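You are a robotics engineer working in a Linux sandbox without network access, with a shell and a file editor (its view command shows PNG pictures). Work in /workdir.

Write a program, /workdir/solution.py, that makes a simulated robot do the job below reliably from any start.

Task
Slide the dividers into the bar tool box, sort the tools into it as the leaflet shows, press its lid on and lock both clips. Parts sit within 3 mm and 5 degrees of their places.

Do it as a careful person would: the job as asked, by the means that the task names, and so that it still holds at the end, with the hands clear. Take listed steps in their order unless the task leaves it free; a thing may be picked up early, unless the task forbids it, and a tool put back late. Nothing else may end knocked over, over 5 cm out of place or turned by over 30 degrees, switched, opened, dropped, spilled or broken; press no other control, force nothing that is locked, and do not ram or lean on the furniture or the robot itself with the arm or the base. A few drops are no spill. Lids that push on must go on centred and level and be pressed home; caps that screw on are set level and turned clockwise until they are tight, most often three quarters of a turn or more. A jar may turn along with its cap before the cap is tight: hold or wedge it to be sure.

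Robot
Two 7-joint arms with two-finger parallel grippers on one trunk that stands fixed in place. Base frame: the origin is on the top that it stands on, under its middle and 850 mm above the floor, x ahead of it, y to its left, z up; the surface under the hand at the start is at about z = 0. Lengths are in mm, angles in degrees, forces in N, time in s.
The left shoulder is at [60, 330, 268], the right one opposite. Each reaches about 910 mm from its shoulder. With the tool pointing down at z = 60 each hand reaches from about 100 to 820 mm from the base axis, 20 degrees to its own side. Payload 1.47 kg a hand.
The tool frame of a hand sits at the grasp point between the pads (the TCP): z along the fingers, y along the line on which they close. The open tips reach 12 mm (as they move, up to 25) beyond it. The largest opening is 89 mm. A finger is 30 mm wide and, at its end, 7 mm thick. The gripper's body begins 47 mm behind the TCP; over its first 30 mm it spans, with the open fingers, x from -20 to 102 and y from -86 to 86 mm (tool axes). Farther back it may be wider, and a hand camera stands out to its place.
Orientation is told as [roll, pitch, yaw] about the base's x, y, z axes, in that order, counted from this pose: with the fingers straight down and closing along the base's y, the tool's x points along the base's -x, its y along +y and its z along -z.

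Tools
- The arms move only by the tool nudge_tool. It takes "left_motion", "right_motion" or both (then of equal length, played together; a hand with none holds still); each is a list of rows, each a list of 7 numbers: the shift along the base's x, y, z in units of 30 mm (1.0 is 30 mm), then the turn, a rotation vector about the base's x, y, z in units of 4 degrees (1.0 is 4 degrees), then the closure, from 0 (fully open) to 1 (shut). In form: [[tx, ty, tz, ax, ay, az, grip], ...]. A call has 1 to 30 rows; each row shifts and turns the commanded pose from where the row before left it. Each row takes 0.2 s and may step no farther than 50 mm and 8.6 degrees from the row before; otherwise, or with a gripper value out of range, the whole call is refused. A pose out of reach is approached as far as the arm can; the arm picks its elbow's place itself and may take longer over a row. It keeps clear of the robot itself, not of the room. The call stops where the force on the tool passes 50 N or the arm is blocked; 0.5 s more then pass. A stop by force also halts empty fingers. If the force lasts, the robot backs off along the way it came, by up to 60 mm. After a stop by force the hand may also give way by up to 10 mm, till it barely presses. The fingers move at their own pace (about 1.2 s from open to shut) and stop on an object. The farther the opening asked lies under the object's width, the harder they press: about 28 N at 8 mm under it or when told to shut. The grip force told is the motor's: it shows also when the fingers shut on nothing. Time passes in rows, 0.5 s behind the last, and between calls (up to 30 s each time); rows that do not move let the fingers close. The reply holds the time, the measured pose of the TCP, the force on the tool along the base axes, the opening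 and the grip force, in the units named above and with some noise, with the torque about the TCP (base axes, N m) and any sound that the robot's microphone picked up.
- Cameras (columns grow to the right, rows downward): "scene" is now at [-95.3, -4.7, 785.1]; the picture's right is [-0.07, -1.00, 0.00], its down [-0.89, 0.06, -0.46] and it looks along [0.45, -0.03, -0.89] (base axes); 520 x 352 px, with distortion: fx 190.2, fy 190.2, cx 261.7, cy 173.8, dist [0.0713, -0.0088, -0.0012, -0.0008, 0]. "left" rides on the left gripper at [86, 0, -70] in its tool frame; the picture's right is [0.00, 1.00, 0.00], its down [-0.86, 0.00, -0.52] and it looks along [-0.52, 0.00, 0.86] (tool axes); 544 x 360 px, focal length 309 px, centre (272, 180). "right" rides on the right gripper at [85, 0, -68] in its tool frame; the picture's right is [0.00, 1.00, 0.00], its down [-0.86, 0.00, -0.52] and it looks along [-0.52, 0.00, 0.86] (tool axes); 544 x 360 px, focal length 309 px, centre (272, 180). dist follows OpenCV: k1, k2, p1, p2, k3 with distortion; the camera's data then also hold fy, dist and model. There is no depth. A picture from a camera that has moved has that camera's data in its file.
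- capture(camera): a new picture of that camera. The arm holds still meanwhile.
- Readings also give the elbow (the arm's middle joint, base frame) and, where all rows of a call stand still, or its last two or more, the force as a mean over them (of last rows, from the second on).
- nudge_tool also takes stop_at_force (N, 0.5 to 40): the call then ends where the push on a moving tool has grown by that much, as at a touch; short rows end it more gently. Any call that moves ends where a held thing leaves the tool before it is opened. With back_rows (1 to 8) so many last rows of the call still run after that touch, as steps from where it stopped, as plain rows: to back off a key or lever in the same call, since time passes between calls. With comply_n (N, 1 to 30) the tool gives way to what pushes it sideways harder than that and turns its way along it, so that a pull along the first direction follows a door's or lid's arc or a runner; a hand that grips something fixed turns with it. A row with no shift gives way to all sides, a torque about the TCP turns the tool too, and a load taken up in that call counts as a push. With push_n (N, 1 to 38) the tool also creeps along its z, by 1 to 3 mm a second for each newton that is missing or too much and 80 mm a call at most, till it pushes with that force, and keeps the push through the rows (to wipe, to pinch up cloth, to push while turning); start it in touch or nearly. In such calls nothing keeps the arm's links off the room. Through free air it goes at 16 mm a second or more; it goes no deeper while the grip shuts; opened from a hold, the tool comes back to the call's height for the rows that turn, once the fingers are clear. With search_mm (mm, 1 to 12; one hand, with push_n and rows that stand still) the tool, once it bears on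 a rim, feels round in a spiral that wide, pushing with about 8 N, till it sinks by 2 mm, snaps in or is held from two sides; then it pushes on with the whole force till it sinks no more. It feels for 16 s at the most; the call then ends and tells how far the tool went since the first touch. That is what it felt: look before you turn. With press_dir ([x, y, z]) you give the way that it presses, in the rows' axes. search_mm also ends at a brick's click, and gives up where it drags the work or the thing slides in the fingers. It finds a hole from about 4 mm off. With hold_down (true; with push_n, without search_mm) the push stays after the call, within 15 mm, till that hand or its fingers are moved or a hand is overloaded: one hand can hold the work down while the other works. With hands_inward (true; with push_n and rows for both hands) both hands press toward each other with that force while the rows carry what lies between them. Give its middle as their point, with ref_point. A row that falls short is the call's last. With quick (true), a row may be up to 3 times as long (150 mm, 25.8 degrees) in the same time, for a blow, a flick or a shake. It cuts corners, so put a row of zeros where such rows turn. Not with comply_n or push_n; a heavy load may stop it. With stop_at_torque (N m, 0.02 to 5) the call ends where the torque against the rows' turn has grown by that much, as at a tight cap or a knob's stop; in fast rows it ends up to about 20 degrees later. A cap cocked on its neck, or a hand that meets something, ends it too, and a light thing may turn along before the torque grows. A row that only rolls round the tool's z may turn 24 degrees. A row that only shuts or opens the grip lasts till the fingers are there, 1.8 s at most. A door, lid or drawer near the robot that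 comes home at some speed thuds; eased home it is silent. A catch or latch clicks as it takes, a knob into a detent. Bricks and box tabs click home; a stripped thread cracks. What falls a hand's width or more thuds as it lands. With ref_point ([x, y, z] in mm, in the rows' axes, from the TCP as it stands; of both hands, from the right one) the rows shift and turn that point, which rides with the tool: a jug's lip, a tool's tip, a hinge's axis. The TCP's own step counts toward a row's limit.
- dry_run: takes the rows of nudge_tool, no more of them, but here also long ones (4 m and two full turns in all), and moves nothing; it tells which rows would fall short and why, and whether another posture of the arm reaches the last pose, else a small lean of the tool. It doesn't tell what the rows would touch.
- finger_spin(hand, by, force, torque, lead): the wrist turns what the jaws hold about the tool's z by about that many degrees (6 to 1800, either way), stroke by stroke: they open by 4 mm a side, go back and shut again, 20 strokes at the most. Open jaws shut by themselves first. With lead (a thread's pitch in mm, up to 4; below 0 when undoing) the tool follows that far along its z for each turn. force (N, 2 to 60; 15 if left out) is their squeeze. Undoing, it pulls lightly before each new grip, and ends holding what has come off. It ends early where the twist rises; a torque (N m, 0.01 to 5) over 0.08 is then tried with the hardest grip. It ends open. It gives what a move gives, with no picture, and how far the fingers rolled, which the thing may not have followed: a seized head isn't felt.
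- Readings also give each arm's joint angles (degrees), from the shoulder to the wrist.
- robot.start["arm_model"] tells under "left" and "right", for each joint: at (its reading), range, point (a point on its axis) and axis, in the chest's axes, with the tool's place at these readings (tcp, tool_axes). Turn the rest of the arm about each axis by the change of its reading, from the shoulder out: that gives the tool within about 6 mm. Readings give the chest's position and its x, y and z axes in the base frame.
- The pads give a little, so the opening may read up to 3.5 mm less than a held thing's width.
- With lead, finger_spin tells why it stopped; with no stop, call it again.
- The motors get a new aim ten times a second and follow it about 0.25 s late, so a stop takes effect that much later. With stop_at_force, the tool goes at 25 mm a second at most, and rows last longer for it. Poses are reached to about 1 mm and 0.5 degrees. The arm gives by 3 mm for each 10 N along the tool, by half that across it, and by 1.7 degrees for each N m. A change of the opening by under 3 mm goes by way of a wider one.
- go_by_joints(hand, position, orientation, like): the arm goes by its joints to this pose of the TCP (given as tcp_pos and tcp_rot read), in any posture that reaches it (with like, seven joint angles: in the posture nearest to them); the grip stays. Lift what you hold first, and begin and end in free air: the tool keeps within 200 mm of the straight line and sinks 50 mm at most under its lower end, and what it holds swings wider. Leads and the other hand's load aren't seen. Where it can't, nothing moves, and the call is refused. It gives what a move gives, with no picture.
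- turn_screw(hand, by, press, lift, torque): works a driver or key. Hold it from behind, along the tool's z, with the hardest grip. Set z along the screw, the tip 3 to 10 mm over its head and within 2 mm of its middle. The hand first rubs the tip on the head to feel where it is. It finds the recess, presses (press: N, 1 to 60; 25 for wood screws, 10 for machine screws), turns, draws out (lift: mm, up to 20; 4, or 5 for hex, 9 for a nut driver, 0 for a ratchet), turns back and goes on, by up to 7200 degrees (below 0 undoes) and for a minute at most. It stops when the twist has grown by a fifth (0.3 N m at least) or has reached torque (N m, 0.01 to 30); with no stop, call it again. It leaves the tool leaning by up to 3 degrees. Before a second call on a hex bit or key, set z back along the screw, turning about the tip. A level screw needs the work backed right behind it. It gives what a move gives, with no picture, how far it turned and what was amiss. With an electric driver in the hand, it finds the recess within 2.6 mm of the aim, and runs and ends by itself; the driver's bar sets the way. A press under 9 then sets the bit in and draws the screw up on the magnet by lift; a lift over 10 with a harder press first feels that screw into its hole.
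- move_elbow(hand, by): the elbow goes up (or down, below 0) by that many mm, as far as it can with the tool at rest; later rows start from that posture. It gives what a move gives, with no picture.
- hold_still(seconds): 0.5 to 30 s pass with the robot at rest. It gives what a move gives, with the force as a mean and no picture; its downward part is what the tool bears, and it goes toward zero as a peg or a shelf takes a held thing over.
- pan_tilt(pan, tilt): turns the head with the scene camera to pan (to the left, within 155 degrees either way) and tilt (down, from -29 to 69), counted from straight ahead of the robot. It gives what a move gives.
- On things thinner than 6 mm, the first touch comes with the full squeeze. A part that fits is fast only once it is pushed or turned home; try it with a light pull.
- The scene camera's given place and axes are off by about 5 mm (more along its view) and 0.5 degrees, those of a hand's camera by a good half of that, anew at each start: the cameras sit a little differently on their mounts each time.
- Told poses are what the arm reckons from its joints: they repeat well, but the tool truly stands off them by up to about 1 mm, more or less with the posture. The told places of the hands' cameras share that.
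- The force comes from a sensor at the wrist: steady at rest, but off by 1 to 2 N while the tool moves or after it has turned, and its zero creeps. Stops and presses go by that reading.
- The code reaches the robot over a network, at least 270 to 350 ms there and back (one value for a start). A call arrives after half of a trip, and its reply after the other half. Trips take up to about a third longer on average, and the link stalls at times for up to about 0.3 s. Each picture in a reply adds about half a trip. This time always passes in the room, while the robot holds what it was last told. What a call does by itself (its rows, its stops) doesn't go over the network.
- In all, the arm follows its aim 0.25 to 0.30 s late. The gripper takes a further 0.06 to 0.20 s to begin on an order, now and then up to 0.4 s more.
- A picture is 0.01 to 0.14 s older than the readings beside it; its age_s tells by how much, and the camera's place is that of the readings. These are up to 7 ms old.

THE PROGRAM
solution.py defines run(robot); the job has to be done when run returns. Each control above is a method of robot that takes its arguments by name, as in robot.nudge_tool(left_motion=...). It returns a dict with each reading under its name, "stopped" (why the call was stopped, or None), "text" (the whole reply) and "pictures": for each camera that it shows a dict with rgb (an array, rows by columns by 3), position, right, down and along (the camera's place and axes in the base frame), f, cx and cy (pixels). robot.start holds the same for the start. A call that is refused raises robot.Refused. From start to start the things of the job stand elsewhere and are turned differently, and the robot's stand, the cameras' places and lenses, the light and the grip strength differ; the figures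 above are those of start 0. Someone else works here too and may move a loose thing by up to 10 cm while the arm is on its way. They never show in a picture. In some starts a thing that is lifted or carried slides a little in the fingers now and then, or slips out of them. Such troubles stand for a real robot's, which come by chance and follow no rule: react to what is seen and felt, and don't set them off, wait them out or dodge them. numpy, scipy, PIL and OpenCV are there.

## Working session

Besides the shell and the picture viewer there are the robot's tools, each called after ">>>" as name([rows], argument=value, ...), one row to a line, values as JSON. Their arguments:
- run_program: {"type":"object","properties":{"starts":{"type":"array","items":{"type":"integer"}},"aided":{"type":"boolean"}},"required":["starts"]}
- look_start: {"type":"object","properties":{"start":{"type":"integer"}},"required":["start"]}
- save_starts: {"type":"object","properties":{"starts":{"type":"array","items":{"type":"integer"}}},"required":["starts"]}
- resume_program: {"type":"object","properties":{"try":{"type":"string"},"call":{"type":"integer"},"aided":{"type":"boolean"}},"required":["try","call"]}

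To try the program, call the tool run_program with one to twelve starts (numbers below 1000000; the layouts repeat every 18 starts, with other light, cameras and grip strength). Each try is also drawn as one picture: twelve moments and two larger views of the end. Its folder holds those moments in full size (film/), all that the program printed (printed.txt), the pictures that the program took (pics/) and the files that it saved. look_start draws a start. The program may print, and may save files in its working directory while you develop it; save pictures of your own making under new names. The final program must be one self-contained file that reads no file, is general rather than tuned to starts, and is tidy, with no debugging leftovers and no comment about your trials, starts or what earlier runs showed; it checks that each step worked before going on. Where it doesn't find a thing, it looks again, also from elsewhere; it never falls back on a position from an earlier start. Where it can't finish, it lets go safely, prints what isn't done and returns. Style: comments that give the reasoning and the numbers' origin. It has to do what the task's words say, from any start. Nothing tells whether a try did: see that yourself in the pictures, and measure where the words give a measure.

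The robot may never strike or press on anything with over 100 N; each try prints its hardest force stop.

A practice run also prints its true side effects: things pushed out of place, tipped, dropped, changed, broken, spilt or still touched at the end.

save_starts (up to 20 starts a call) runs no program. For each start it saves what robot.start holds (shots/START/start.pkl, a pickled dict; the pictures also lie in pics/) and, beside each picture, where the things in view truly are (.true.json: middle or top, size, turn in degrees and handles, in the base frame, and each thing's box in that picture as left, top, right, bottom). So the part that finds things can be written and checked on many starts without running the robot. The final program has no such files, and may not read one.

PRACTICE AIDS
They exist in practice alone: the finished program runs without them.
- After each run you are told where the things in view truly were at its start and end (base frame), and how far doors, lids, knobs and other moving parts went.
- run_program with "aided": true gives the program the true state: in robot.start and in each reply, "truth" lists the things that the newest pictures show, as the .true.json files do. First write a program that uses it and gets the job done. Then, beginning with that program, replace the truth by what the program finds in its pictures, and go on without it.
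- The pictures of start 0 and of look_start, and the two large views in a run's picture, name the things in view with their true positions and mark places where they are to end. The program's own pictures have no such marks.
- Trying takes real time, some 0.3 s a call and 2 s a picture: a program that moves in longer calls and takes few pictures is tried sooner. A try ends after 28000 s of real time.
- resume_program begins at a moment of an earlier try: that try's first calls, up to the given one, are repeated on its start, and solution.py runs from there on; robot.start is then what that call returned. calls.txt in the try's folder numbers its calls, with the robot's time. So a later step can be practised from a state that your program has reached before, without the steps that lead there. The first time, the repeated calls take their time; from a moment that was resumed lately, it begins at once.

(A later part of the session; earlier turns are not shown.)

```bash
cd /workdir/dev; ls; wc -l p*.py
```

```text
a1.py
bak
base0.py
c1.py
c2.py
c3.py
cal1.pkl
cal1.py
cal18.pkl
cal2.pkl
cal2.py
cal3.py
dbg.py
dbg_old.py
e1.py
e2.py
e3.py
e4.py
ed.py
fake.py
h1.py
h2.py
jlib.py
kin0.py
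lg
lib.py
mk.sh
models.py
mont.py
p0_head.py
p1_arm.py
p2_eye.py
p3_things.py
p4_job.py
sum.py
t1.py
t2.py
t3.py
t4.py
t5.py
truth18.pkl
v1.py
v2.py
v3.py
v4.py
v5.py
v6.py
v7.py
viz.py
vlib.py
x0.py
x1.py
x10.py
x11.py
x12.py
x2.py
x3.py
x4.py
x5.py
x6.py
x7.py
x8.py
x9.py
  107 p0_head.py
  434 p1_arm.py
  229 p2_eye.py
  449 p3_things.py
  627 p4_job.py
 1846 total
```

```bash
cd /workdir/dev; cat p0_head.py; cat mk.sh; cat dbg.py
```

```text
"""Pack the bar tool box as its leaflet shows, press the lid on and lock both clips.

Lengths are in mm, angles in degrees, forces in N.  A pose is a 4 x 4 matrix.  The box's own
frame has its origin on the table under the box's middle, x along the long side and y toward
the back, that is away from the label, as in the leaflet's view from above.
"""
import collections
import itertools

import cv2
import numpy as np
from scipy.spatial.transform import Rotation


class Trouble(Exception):
    """A step has not worked; the text says what was seen or felt."""


class Lost(Trouble):
    """The thing that was carried is no longer between the fingers."""


class NoWay(Trouble):
    """The arm cannot get to a pose with room to spare."""


# ---------------------------------------------------------------------------------------------
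# Poses
# ---------------------------------------------------------------------------------------------

UP = np.array([0.0, 0.0, 1.0])
FINGERS_DOWN = np.diag([-1.0, 1.0, -1.0])       # the tool's axes at roll = pitch = yaw = 0


def rot(axis, angle):
    """Turn about x, y or z (axis 0, 1, 2); an array of angles gives an array of matrices."""
    angle = np.radians(np.asarray(angle, float))
    i, j = (axis + 1) % 3, (axis + 2) % 3
    out = np.zeros(angle.shape + (3, 3))
    out[..., axis, axis] = 1
    out[..., i, i] = out[..., j, j] = np.cos(angle)
    out[..., j, i] = np.sin(angle)
    out[..., i, j] = -np.sin(angle)
    return out


def pose(at=(0, 0, 0), axes=None, roll=0.0, pitch=0.0, yaw=0.0):
    out = np.eye(4)
    out[:3, :3] = rot(2, yaw) @ rot(1, pitch) @ rot(0, roll) if axes is None else axes
    out[:3, 3] = at
    return out


def tool_pose(at, yaw=0.0, pitch=0.0, roll=0.0):
    return pose(at, rot(2, yaw) @ rot(1, pitch) @ rot(0, roll) @ FINGERS_DOWN)


def inverse(frame):
    return pose(-frame[:3, 3] @ frame[:3, :3], frame[:3, :3].T)


def apply(frame, points):
    return np.asarray(points, float) @ frame[:3, :3].T + frame[:3, 3]


def shifted(frame, by):
    return pose(frame[:3, 3] + by, frame[:3, :3])


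def raised(frame, by):
    return shifted(frame, UP * by)


def at_height(frame, z):
    return raised(frame, z - frame[2, 3])


def turn_of(vector):
    return Rotation.from_rotvec(vector, degrees=True).as_matrix()


def difference(start, end):
    """The shift and the rotation vector, in base axes, that lead from one pose to another."""
    turn = Rotation.from_matrix(end[:3, :3] @ start[:3, :3].T)
    return end[:3, 3] - start[:3, 3], turn.as_rotvec(degrees=True)


def heading(vector):
    return float(np.degrees(np.arctan2(vector[1], vector[0])))


def angle_between(a, b):
    return float(np.degrees(np.arccos(np.clip(np.dot(a, b), -1, 1))))


def wrap(angle, period=360.0):
    return (angle + period / 2) % period - period / 2


def length(vectors):
    return np.linalg.norm(vectors, axis=-1)


def unit(vectors):
    return vectors / np.maximum(length(vectors), 1e-9)[..., None]


#!/bin/bash
# mk.sh [extra files...]
cd /workdir/dev; cat p0_head.py p2_eye.py p1_arm.py p3_things.py p4_job.py "$@" > ../solution.py; python3 -c "exec(open('../solution.py').read())"

# ---- development wrapper
import sys, time, pickle, traceback
class Spy:
    def __init__(s, robot):
        s._r = robot; s.start = robot.start; s.Refused = robot.Refused; s.truth = {}; s.n = 0; s.watch = None; s.tag = ''; s.last = robot.start; s.shots = open('shots.pks', 'wb')
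        s.log = open('log.txt', 'w'); s.note(robot.start)
    def note(s, o):
        s.now = o.get('truth') or getattr(s, 'now', [])
    def __getattr__(s, name):
        f = getattr(s._r, name)
        def call(**k):
            try: o = f(**k)
            except s.Refused as e:
                print('   REFUSED', name, e, k if name == 'go_by_joints' else '', file=s.log, flush=True); raise
            s.n += 1; s.note(o)
            if s.n > 750: raise RuntimeError('too many calls')
            if 'time_s' in o: s.last = o
            if name == 'capture':
                c = k['camera']; p = dict(o['pictures'][c]); im = p.pop('rgb'); p.update(png=cv2.imencode('.png', im)[1], tag=s.tag, hand=c, truth=o.get('truth'), call=s.n)
                if c != 'scene': p.update(pose=tool_pose(s.last[c + '_tcp_pos'], *s.last[c + '_tcp_rot'][::-1]), w=s.last[c + '_width'], mount=s.job.arms[c == 'right'].mount.copy(), box=s.job.box.pose, load=s.job.arms[c == 'right'].load)
                pickle.dump(p, s.shots); s.shots.flush()
            h = k.get('hand') or ('left' if 'left_motion' in k else 'right' if 'right_motion' in k else getattr(s, 'h', 'left')); s.h = h
            extra = [l for l in o['text'].split('\n') if not l.startswith(('time_s', 'left_', 'right_', 'chest', 'head', 'taken', 'left joints allow', 'right joints allow', 'stops so far'))]
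            opt = {a: b for a, b in k.items() if a not in ('hand', 'left_motion', 'right_motion', 'position', 'orientation', 'like')}
            t = f'   #{s.n} {name[:5]} {h[0]} {opt or ""}'
            if h + '_motion' in k: t += ' d=' + str((np.sum(k[h + '_motion'], 0)[:3] * 30).round(1).tolist())
            if 'time_s' in o: t += f" t={o['time_s']} {o[h+'_tcp_pos']} {o[h+'_tcp_rot']} F{o[h+'_ft_force']} T{o[h+'_wrist_torque']} w={o[h+'_width']}/{o[h+'_finger_force']}"
            if name == 'go_by_joints': t += ' q' + str(np.round(o[h + '_joint angles']).astype(int).tolist())
            if s.watch and s.watch[1].load is not None:
                th, arm, hold = s.watch; P = arm.pose
                if 'time_s' in o: r = o[arm.name + '_tcp_rot']; P = tool_pose(o[arm.name + '_tcp_pos'], *r[::-1])
                C = [(apply(inverse(P), x['centre']) - hold[:3, 3], x) for x in s.now if x['name'] == TRUE[th.name[:4]]]
                if C: d, x = min(C, key=lambda c: length(c[0])); t += f" INHAND{d.round().astype(int).tolist()} tilt {x['tilt']}/{angle_between((P @ hold)[:3, 2], UP):.0f}"
            extra = [l.replace('the force on the tool changed by as much as was asked', 'FORCE').split('; the commanded')[0] for l in extra]
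            print(t.replace(', ', ','), *extra, file=s.log, flush=True)
            return o
        return call
TRUE = {'long': 'long divider', 'left': 'cross divider', 'righ': 'cross divider', 'shor': 'short divider', 'char': 'spare charger', 'stic': 'sticker roll', 'cup ': 'small measuring cup', 'whis': 'cased whisk', 'whit': 'straw bundle', 'blac': 'straw bundle', 'lid': 'tool box lid', 'box': 'bar tool box'}
RESUME = None; HOOK = None
def _near(th, p):
    C = [x for x in SPY.now if x['name'] == TRUE[th.name[:4]]]
    return min(C, key=lambda x: length(p - x['centre'])) if C else None
def _true_off(job, th):
    b = _near(job.box, np.zeros(3))
    if not b: return None
    B = pose([*b['centre'][:2], 0], yaw=heading(job.box.pose[:, 0])); x = _near(th, (B @ th.place)[:3, 3])
    return x and ((apply(inverse(B), x['centre']) - th.place[:3, 3]).round().astype(int).tolist(), x.get('tilt'), round(wrap(x['yaw'] - b['yaw'], 90)) if th.name[:3] not in ('cup', 'sti') else 0)
def _wrap(cls, name, before=None, after=None):
    f = getattr(cls, name)
    def g(*a, **k):
        old = SPY.tag; SPY.tag = name + ' ' + ' '.join(x.name for x in a if isinstance(x, Thing))
        if before: before(*a)
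        try: r = f(*a, **k)
        finally: SPY.tag = old
        if after: after(r, *a)
        return r
    setattr(cls, name, g)
_agreement = agreement; SCORES = []
def agreement(*a): SCORES.append(_agreement(*a)); return SCORES[-1]
def _scores(): o = np.sort(SCORES)[::-1][:4]; SCORES.clear(); return ' '.join('%.2f' % x for x in o)
def _spot(r, job, th, *a):
    x = r and _near(th, th.pose[:3, 3])
    print('SPOT', th.name, r, _scores(), *((th.pose[:3, 3].round(), 'err', th.pose[:3, 3] - x['centre'], round(wrap(heading(th.pose[:, 0]) - x['yaw'], 180), 1)) if x else ()))
def _insp(r, job, th, *a): print('INSPECT', th.name, _scores(), *((th.misplacement(job.box.pose)[0], round(th.misplacement(job.box.pose)[1], 1)) if th.pose is not None else ('LOST',)), 'true', _true_off(job, th))
def _save(job, th):
    print('STEP', getattr(th, 'name', th), 'call', SPY.n, 'cpu', round(time.process_time()))
    keep = [(o, o.robot) for o in (job, *job.arms)]
    for o, _ in keep: o.robot = None
    st = dict(things=[t.__dict__ for t in job.things + [job.box]], room=job.room.__dict__, arms=[(a.camera, a.mount, a.closure, a.aim) for a in job.arms], trays=job.trays)
    st['things'] = [{k: v for k, v in d.items() if k in ('pose', 'packed', 'home', 'proud')} for d in st['things']]
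    for o, r in keep: o.robot = r
    pickle.dump(st, open(f'state{SPY.n}.pkl', 'wb'))
def _hunt(job, th):
    print('HUNT', th.name); SPY.hunts = SPY.__dict__.get('hunts', 0) + 1
    if SPY.hunts > 4: raise RuntimeError('too many hunts')
def _init(r, job, *a): SPY.job = job
def _picked(r, job, th, route): SPY.watch = (th, route.arm, r)
_wrap(Job, '__init__', None, _init); _wrap(Job, 'spot', lambda *a: SCORES.clear(), _spot); _wrap(Job, 'inspect', None, _insp); _wrap(Job, 'pack', _save); _wrap(Job, 'lock', _save)
_wrap(Job, 'still_there', lambda *a: SCORES.clear(), lambda r, job, th, arm: print('STILL', th.name, r, _scores()))
_wrap(Job, 'choose', None, lambda r, job, th, *a: print('CHOOSE', th.name, r.arm.name, round(r.cost, 1), 'grasp', round(r.grasp.cost, 1), r.grasp.width, '' if r.into_box else 'RELAY'))
_wrap(Job, 'pick', None, _picked); _wrap(Job, 'locate'); _wrap(Job, 'survey'); _wrap(Job, 'calibrate'); _wrap(Job, 'hunt', _hunt)
_wrap(Job, 'stroke_clip', lambda t, inw: print('CLIP', t.arm.name, round(t.cost, 1), np.round(np.degrees(np.arcsin([t.path[0][:3, 2] @ inw, t.path[0][:3, 2] @ np.cross(inw, UP)])))), lambda r, t, *a: 'click' in t.arm.heard or print('NOTE no click')); Job.stroke_clip = staticmethod(Job.stroke_clip)
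_wrap(Job, 'box_has_moved', None, lambda r, *a: r and print('NOTE box moved', _scores()))
_wrap(Arm, 'feel', None, lambda r, *a: r and print('   left', round(r, 1)))
_Ti = Trouble.__init__
def _trouble(s, *a): _Ti(s, *a); print('RAISE', type(s).__name__, *a)
Trouble.__init__ = _trouble
_run = run
def run(robot):
    np.set_printoptions(precision=1, suppress=True, linewidth=200)
    spy = Spy(robot); out = sys.stdout; sys.stdout = spy.log; t0 = time.time()
    globals()['SPY'] = spy
    if RESUME:
        st = pickle.load(open(RESUME, 'rb')); s0 = pickle.load(open('/workdir/shots/0/start.pkl', 'rb'))
        spy.start = dict(s0, **{k: v for k, v in robot.hold_still(seconds=.5).items() if k != 'pictures'}); spy.last = spy.start
        def stock(job):
            for t, d in zip(job.things + [job.box], st['things']): t.__dict__.update(d)
            job.room.__dict__.update(st['room']); job.trays = st['trays']
            for a, d in zip(job.arms, st['arms']): a.camera, a.mount, a.closure, a.aim = d
        Job.take_stock = stock; pk = Job.pack; Job.pack = lambda job, th: th.packed or pk(job, th)
    if HOOK: HOOK()
    try:
        _run(spy)
        if 'truth' in robot.start:
            job = spy.job; spy.tag = 'final'; job.box.close_view(job.arms[1]); last = spy.now; job.arms[1].park(); spy.now = last
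            O = {t.name: _true_off(job, t) for t in job.things}; bad = {n: o for n, o in O.items() if not o or length(o[0]) > 2.9 or abs(o[2]) > 4 or abs(wrap(o[1], 90)) > 4 and 'straw' not in n}
            print('FINAL', O); print('VERDICT', bad, [x.get('now') for x in spy.now if 'clip' in x['name']])
    except Exception:
        traceback.print_exc(file=spy.log); print('CRASH', traceback.format_exc()[-300:], file=out)
    finally:
        print('real', round(time.time() - t0), 'cpu', round(time.process_time())); spy.log.flush(); sys.stdout = out
```

```bash
cd /workdir/dev; cat p2_eye.py
```

```text
# ---------------------------------------------------------------------------------------------
# Seeing.  A thing is known by the outlines of a few convex pieces.  Most things are clear or
# white and the steel table glares, so only the direction of an edge counts, not its contrast.
# Pixels and directions in a picture are complex numbers: column + i row.
# ---------------------------------------------------------------------------------------------

# A cue tells what there is more of inside an outline than outside it: weights of red, green, blue.
ANY = None
BLUE, GREEN, YELLOW = (-0.3, -0.3, 0.6), (-0.5, 0.8, -0.3), (0.3, 0.3, -0.6)
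LIGHT, DARK, BROWN = (0.2, 0.2, 0.4), (-0.35, -0.35, -0.1), (0.35, 0.0, -0.65)

# `where` picks the points of the outline that count, if not all of them do.
Piece = collections.namedtuple('Piece', 'corners cue weight where', defaults=(ANY, 1.0, None))


def ring(radius, *heights):
    turn = np.exp(2j * np.pi * np.arange(24) / 24) * radius * 1.005
    return np.array([(p.real, p.imag, z) for p in turn for z in heights])


def slab(xs, ys, zs, bevel=0.0):
    """The corners of a cuboid; a single number stands for plus and minus that much."""
    spans = [(-s, s) if np.isscalar(s) else s for s in (xs, ys, zs)]
    corners = np.array(list(itertools.product(*spans)), float)
    inward = bevel * np.sign(np.round(corners.mean(0) - corners, 6))
    return np.unique(np.vstack([corners + inward * (1 - axis) for axis in np.eye(3)]), axis=0)


def sample(image, pixels):
    flat = pixels.astype(np.complex64).reshape(len(pixels), -1)
    values = cv2.remap(image, flat.real.copy(), flat.imag.copy(), cv2.INTER_LINEAR)
    return values.reshape(pixels.shape + image.shape[2:])


class View:
    """A picture and its camera; `mount` corrects the camera's told pose and may be improved."""

    def __init__(self, picture, mount=np.eye(4), hidden=()):
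        self.rgb = cv2.GaussianBlur(picture['rgb'].astype(np.float32), (0, 0), 0.8)
        axes = np.array([picture['right'], picture['down'], picture['along']]).T
        self.told = pose(picture['position'], Rotation.from_matrix(axes).as_matrix())
        self.mount = mount
        self.focal, self.centre = picture['f'], picture['cx'] - 0.5 + 1j * (picture['cy'] - 0.5)
        self.dist = picture.get('dist')
        # Most of any picture is plain, so the median slope is that of the grain.
        self.grain = max(float(np.median(length(self.rgb[:, 2:] - self.rgb[:, :-2]))) / 2, 0.8)
        self.open = np.pad(np.ones(np.subtract(self.rgb.shape[:2], 8), np.uint8), 4)
        for ball in hidden:
            at, size = self.project(ball[:3]), (ball[3] + 6) * self.scale(ball[:3])
            if abs(at) < 2000:
                cv2.circle(self.open, (int(at.real), int(at.imag)), int(size), 0, -1)

    def project(self, points, mount=None):
        local = apply(inverse(self.told @ (self.mount if mount is None else mount)), points)
        p = (local[..., 0] + 1j * local[..., 1]) / np.maximum(local[..., 2], 1)
        if self.dist is not None:
            k1, k2, p1, p2, k3 = self.dist
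            r2, skew = np.minimum(abs(p) ** 2, 2.5), p2 + 1j * p1
            p = p * (1 + r2 * (k1 + r2 * (k2 + r2 * k3))) + 2 * skew * r2 + np.conj(skew) * p * p
        return self.centre + self.focal * p

    def scale(self, point):
        """Pixels to the millimetre."""
        return self.focal / max((point - self.told[:3, 3]) @ self.told[:3, 2], 30)

    def shows(self, pixels):
        return sample(self.open, pixels) > 0

    def outline(self, piece, frame):
        """Points of a piece's outline that are in view, their pixels and outward directions."""
        pixels = self.project(apply(frame, piece.corners))
        start = cv2.convexHull(np.float32([pixels.real, pixels.imag]).T, returnPoints=False)[:, 0]
        end = np.roll(start, -1)
        sides = pixels[end] - pixels[start] + 1e-6
        counts = (24 / len(sides) + 48 * abs(sides) / abs(sides).sum()).astype(int)
        side = np.repeat(np.arange(len(sides)), counts)
        share = np.concatenate([np.arange(1, n + 1) / (n + 1) for n in counts])[:, None]
        points = piece.corners[start[side]] * (1 - share) + piece.corners[end[side]] * share
        pixels, outward = self.project(apply(frame, points)), -1j * sides[side] / abs(sides[side])
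        counted = piece.where(points) if piece.where else np.ones(len(points), bool)
        shown = self.shows(pixels) & counted
        return points[shown], pixels[shown], outward[shown], piece.weight / max(counted.sum(), 8)

    def slopes(self, cue, pixels, outward):
        """How steep the picture is across an outline, and from 0 to 1 how like an edge."""
        steps = outward[..., None] * np.array([-0.7 + 1j, -0.7 - 1j, 0.7 + 1j, 0.7 - 1j])
        a, b, c, d = np.moveaxis(sample(self.rgb, pixels[..., None] + steps), -2, 0)
        across, along = (a + b - c - d) / 2.8, (a + c - b - d) / 4
        across, along = [length(s) if cue is ANY else s @ cue for s in (across, along)]
        across = np.maximum(across, 0)
        return across, across ** 4 / (across ** 4 + (3 * along) ** 4 + (2 * self.grain) ** 4)

    def flow(self, cue, blur):
        """Each pixel's edge direction, shorter where it is faint; doubled if it has no sign."""
        image = self.rgb if cue is ANY else self.rgb @ np.float32(cue)
        dx, dy = (cv2.Sobel(image, -1, *order, scale=-1 / 8) for order in ((1, 0), (0, 1)))
        if cue is ANY:
            xx, xy, yy = (cv2.transform(a * b, np.ones((1, 3)))
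                          for a, b in ((dx, dx), (dx, dy), (dy, dy)))
            parts, faint = (xx - yy, 2 * xy, xx + yy), 4 * self.grain ** 2
        else:
            parts, faint = (dx, dy, cv2.magnitude(dx, dy)), self.grain
        x, y, size = (cv2.GaussianBlur(part, (0, 0), blur) for part in parts)
        return cv2.merge([x / (size + faint), y / (size + faint)])


def agreement(pieces, frame, views):
    """The share of a thing's outlines on which the pictures have a fitting edge."""
    found = shown = 0.0
    for view, piece in itertools.product(views, pieces):
        points, pixels, outward, weight = view.outline(piece, frame)
        if len(points):
            near = np.array([-1, 0, 1]) * max(0.7, 0.5 * view.scale(frame[:3, 3]))
            like = view.slopes(piece.cue, pixels[:, None] + outward[:, None] * near,
                               outward[:, None])[1]
            found += weight * like.max(1).sum()
            shown += weight * len(points)
    return found / max(shown, 0.35 * sum(piece.weight for piece in pieces))


def fit(pieces, frame, views, free=(0, 1, 5), mount=None, reaches=(4, 2.5, 1.5, 1.5)):
    """Draw a thing's outlines onto the nearest edges, looking so many mm to either side.

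    `free` lists what may change: shifts along (0 to 2) and turns about (3 to 5) the base's
    axes.  A `mount` that is given is improved too, in place.
    """
    def changed(values):
        change = np.zeros(12)
        change[unknown] = values
        return (pose(frame[:3, 3] + change[:3], turn_of(change[3:6]) @ frame[:3, :3]),
                None if mount is None else pose(change[6:9], turn_of(change[9:])))

    def misfit(values):
        moved, remount = changed(values)
        return np.concatenate([((view.project(apply(moved, points), remount) - edge) / outward).real
                               for view, points, edge, outward, _ in matches])

    unknown = list(free) + ([] if mount is None else list(range(6, 12)))
    # How far off the first guess may be; the last six are the scatter of the cameras' mounts.
    spread = np.array([3, 3, 3, 4, 4, 4, 2.5, 2.5, 5, 0.3, 0.3, 0.3])[unknown]
    values = np.zeros(len(unknown))
    if mount is not None:
        values[-6:] = np.concatenate(difference(np.eye(4), mount))
    for reach in reaches:
        matches = []
        for view in views:
            found = [nearest_edges(view, piece, changed(values)[0], reach) for piece in pieces]
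            if any(found):
                matches.append((view, *map(np.concatenate, zip(*filter(None, found)))))
        if not matches:
            break
        weight, off = np.concatenate([match[-1] for match in matches]), misfit(values)
        slope = np.array([misfit(values + step) - off for step in np.eye(len(values)) / 20]).T * 20
        for tolerance in np.array([1, 0.7, 0.5, 0.5]) * reach:
            pull = 40 * slope.T * weight / (1 + (off / tolerance) ** 2)
            step = -np.linalg.solve(pull @ slope + np.diag(spread ** -2.0),
                                    pull @ off + values / spread ** 2)
            values, off = values + step, off + slope @ step
        if mount is not None:
            mount[:] = changed(values)[1]
    return changed(values)[0]


def nearest_edges(view, piece, frame, reach):
    points, pixels, outward, weight = view.outline(piece, frame)
    if not len(points):
        return None
    steps = np.linspace(-1, 1, 21)
    reach = max(reach * view.scale(frame[:3, 3]), 2.0)
    steep, like = view.slopes(piece.cue, pixels[:, None] + outward[:, None] * reach * steps,
                              outward[:, None])
    before, middle, after = steep[:, :-2], steep[:, 1:-1], steep[:, 2:]
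    merit = (middle >= np.maximum(before, after)) * like[:, 1:-1]
    best = np.arange(len(points)), (merit * np.sqrt(middle) * (1.5 - steps[1:-1] ** 2)).argmax(1)
    peak = steps[1:-1][best[1]] + 0.05 * (after - before)[best] / np.maximum(
        (2 * middle - before - after)[best], 1e-3)
    return points, pixels + outward * reach * peak.clip(-1, 1), outward, weight * merit[best]


def search(pieces, start, views, radius, turns=(0,), count=1, step=3.0):
    """The likeliest poses of a thing, shifted level from `start` and turned by one of `turns`.

    The pictures' edges are laid onto the level of each piece's top, where those of the thing
    coincide, and the piece's plan is slid over them.
    """
    plans = [piece.corners @ start[:3, :3].T for piece in pieces]
    rim = int(max(length(plan[:, :2]).max() for plan in plans) / step) + 2
    nx, ny = (np.broadcast_to(radius, 2) // step).astype(int)
    grid = np.mgrid[-nx - rim:nx + rim + 1, -ny - rim:ny + rim + 1, 0:1][..., 0].transpose(1, 2, 0)
    layers = []
    for piece, plan in zip(pieces, plans):
        power = 2 if piece.cue is ANY else 1
        hull = cv2.convexHull(np.float32(plan[:, :2]))[:, 0] @ [1, 1j]
        top = np.mean([plan[abs(plan @ [1, 1j, 0] - corner) < 0.5, 2].max() for corner in hull])
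        level = grid * step + start[:3, 3] + UP * top
        total, seen = 0, 0
        for view in views:
            pixels = view.project(level)
            flow = view.flow(piece.cue, max(0.5 * step * view.focal / view.told[2, 3], 0.6))
            x_axis = np.gradient(pixels, axis=0) + 1j * np.gradient(pixels, axis=1)
            shown = view.shows(pixels)
            total += shown * (sample(flow, pixels) @ [1, -1j]) * (x_axis / abs(x_axis)) ** power
            seen += shown
        sides = np.roll(hull, -1) - hull
        marks = np.array([(corner + side * (k + 0.5) / n, -1j * side / abs(side))
                          for corner, side in zip(hull, sides)
                          for n in [1 + int(20 * abs(side) / abs(sides).sum())] for k in range(n)])
        if piece.where:
            points = [(p.real, p.imag, top) for p in marks[:, 0]]
            marks = marks[piece.where(points @ start[:3, :3])]
        edges = total / (seen + 0.3) * piece.weight / max(len(marks), 1)
        layers.append((np.float32(edges.real), np.float32(edges.imag), power, marks))
    best = np.full((2 * nx + 1, 2 * ny + 1), -np.inf, np.float32)
    best_turn = np.zeros_like(best)
    for turn in turns:
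        votes = np.zeros_like(best)
        for real, imag, power, marks in layers:
            for point, outward in marks * np.exp(1j * np.radians(turn)):
                i, j = rim + round(point.real / step), rim + round(point.imag / step)
                window, wanted = np.s_[i:i + 2 * nx + 1, j:j + 2 * ny + 1], complex(outward ** power)
                votes += real[window] * wanted.real + imag[window] * wanted.imag
        best_turn[votes > best] = turn
        best = np.maximum(best, votes)
    peaks = np.argwhere(best == cv2.dilate(best, np.ones((7, 7))))
    peaks = peaks[np.argsort(-best[tuple(peaks.T)])[:count]]
    return [pose(start[:3, 3] + step * np.array([i - nx, j - ny, 0]),
                 rot(2, best_turn[i, j]) @ start[:3, :3]) for i, j in peaks]
```

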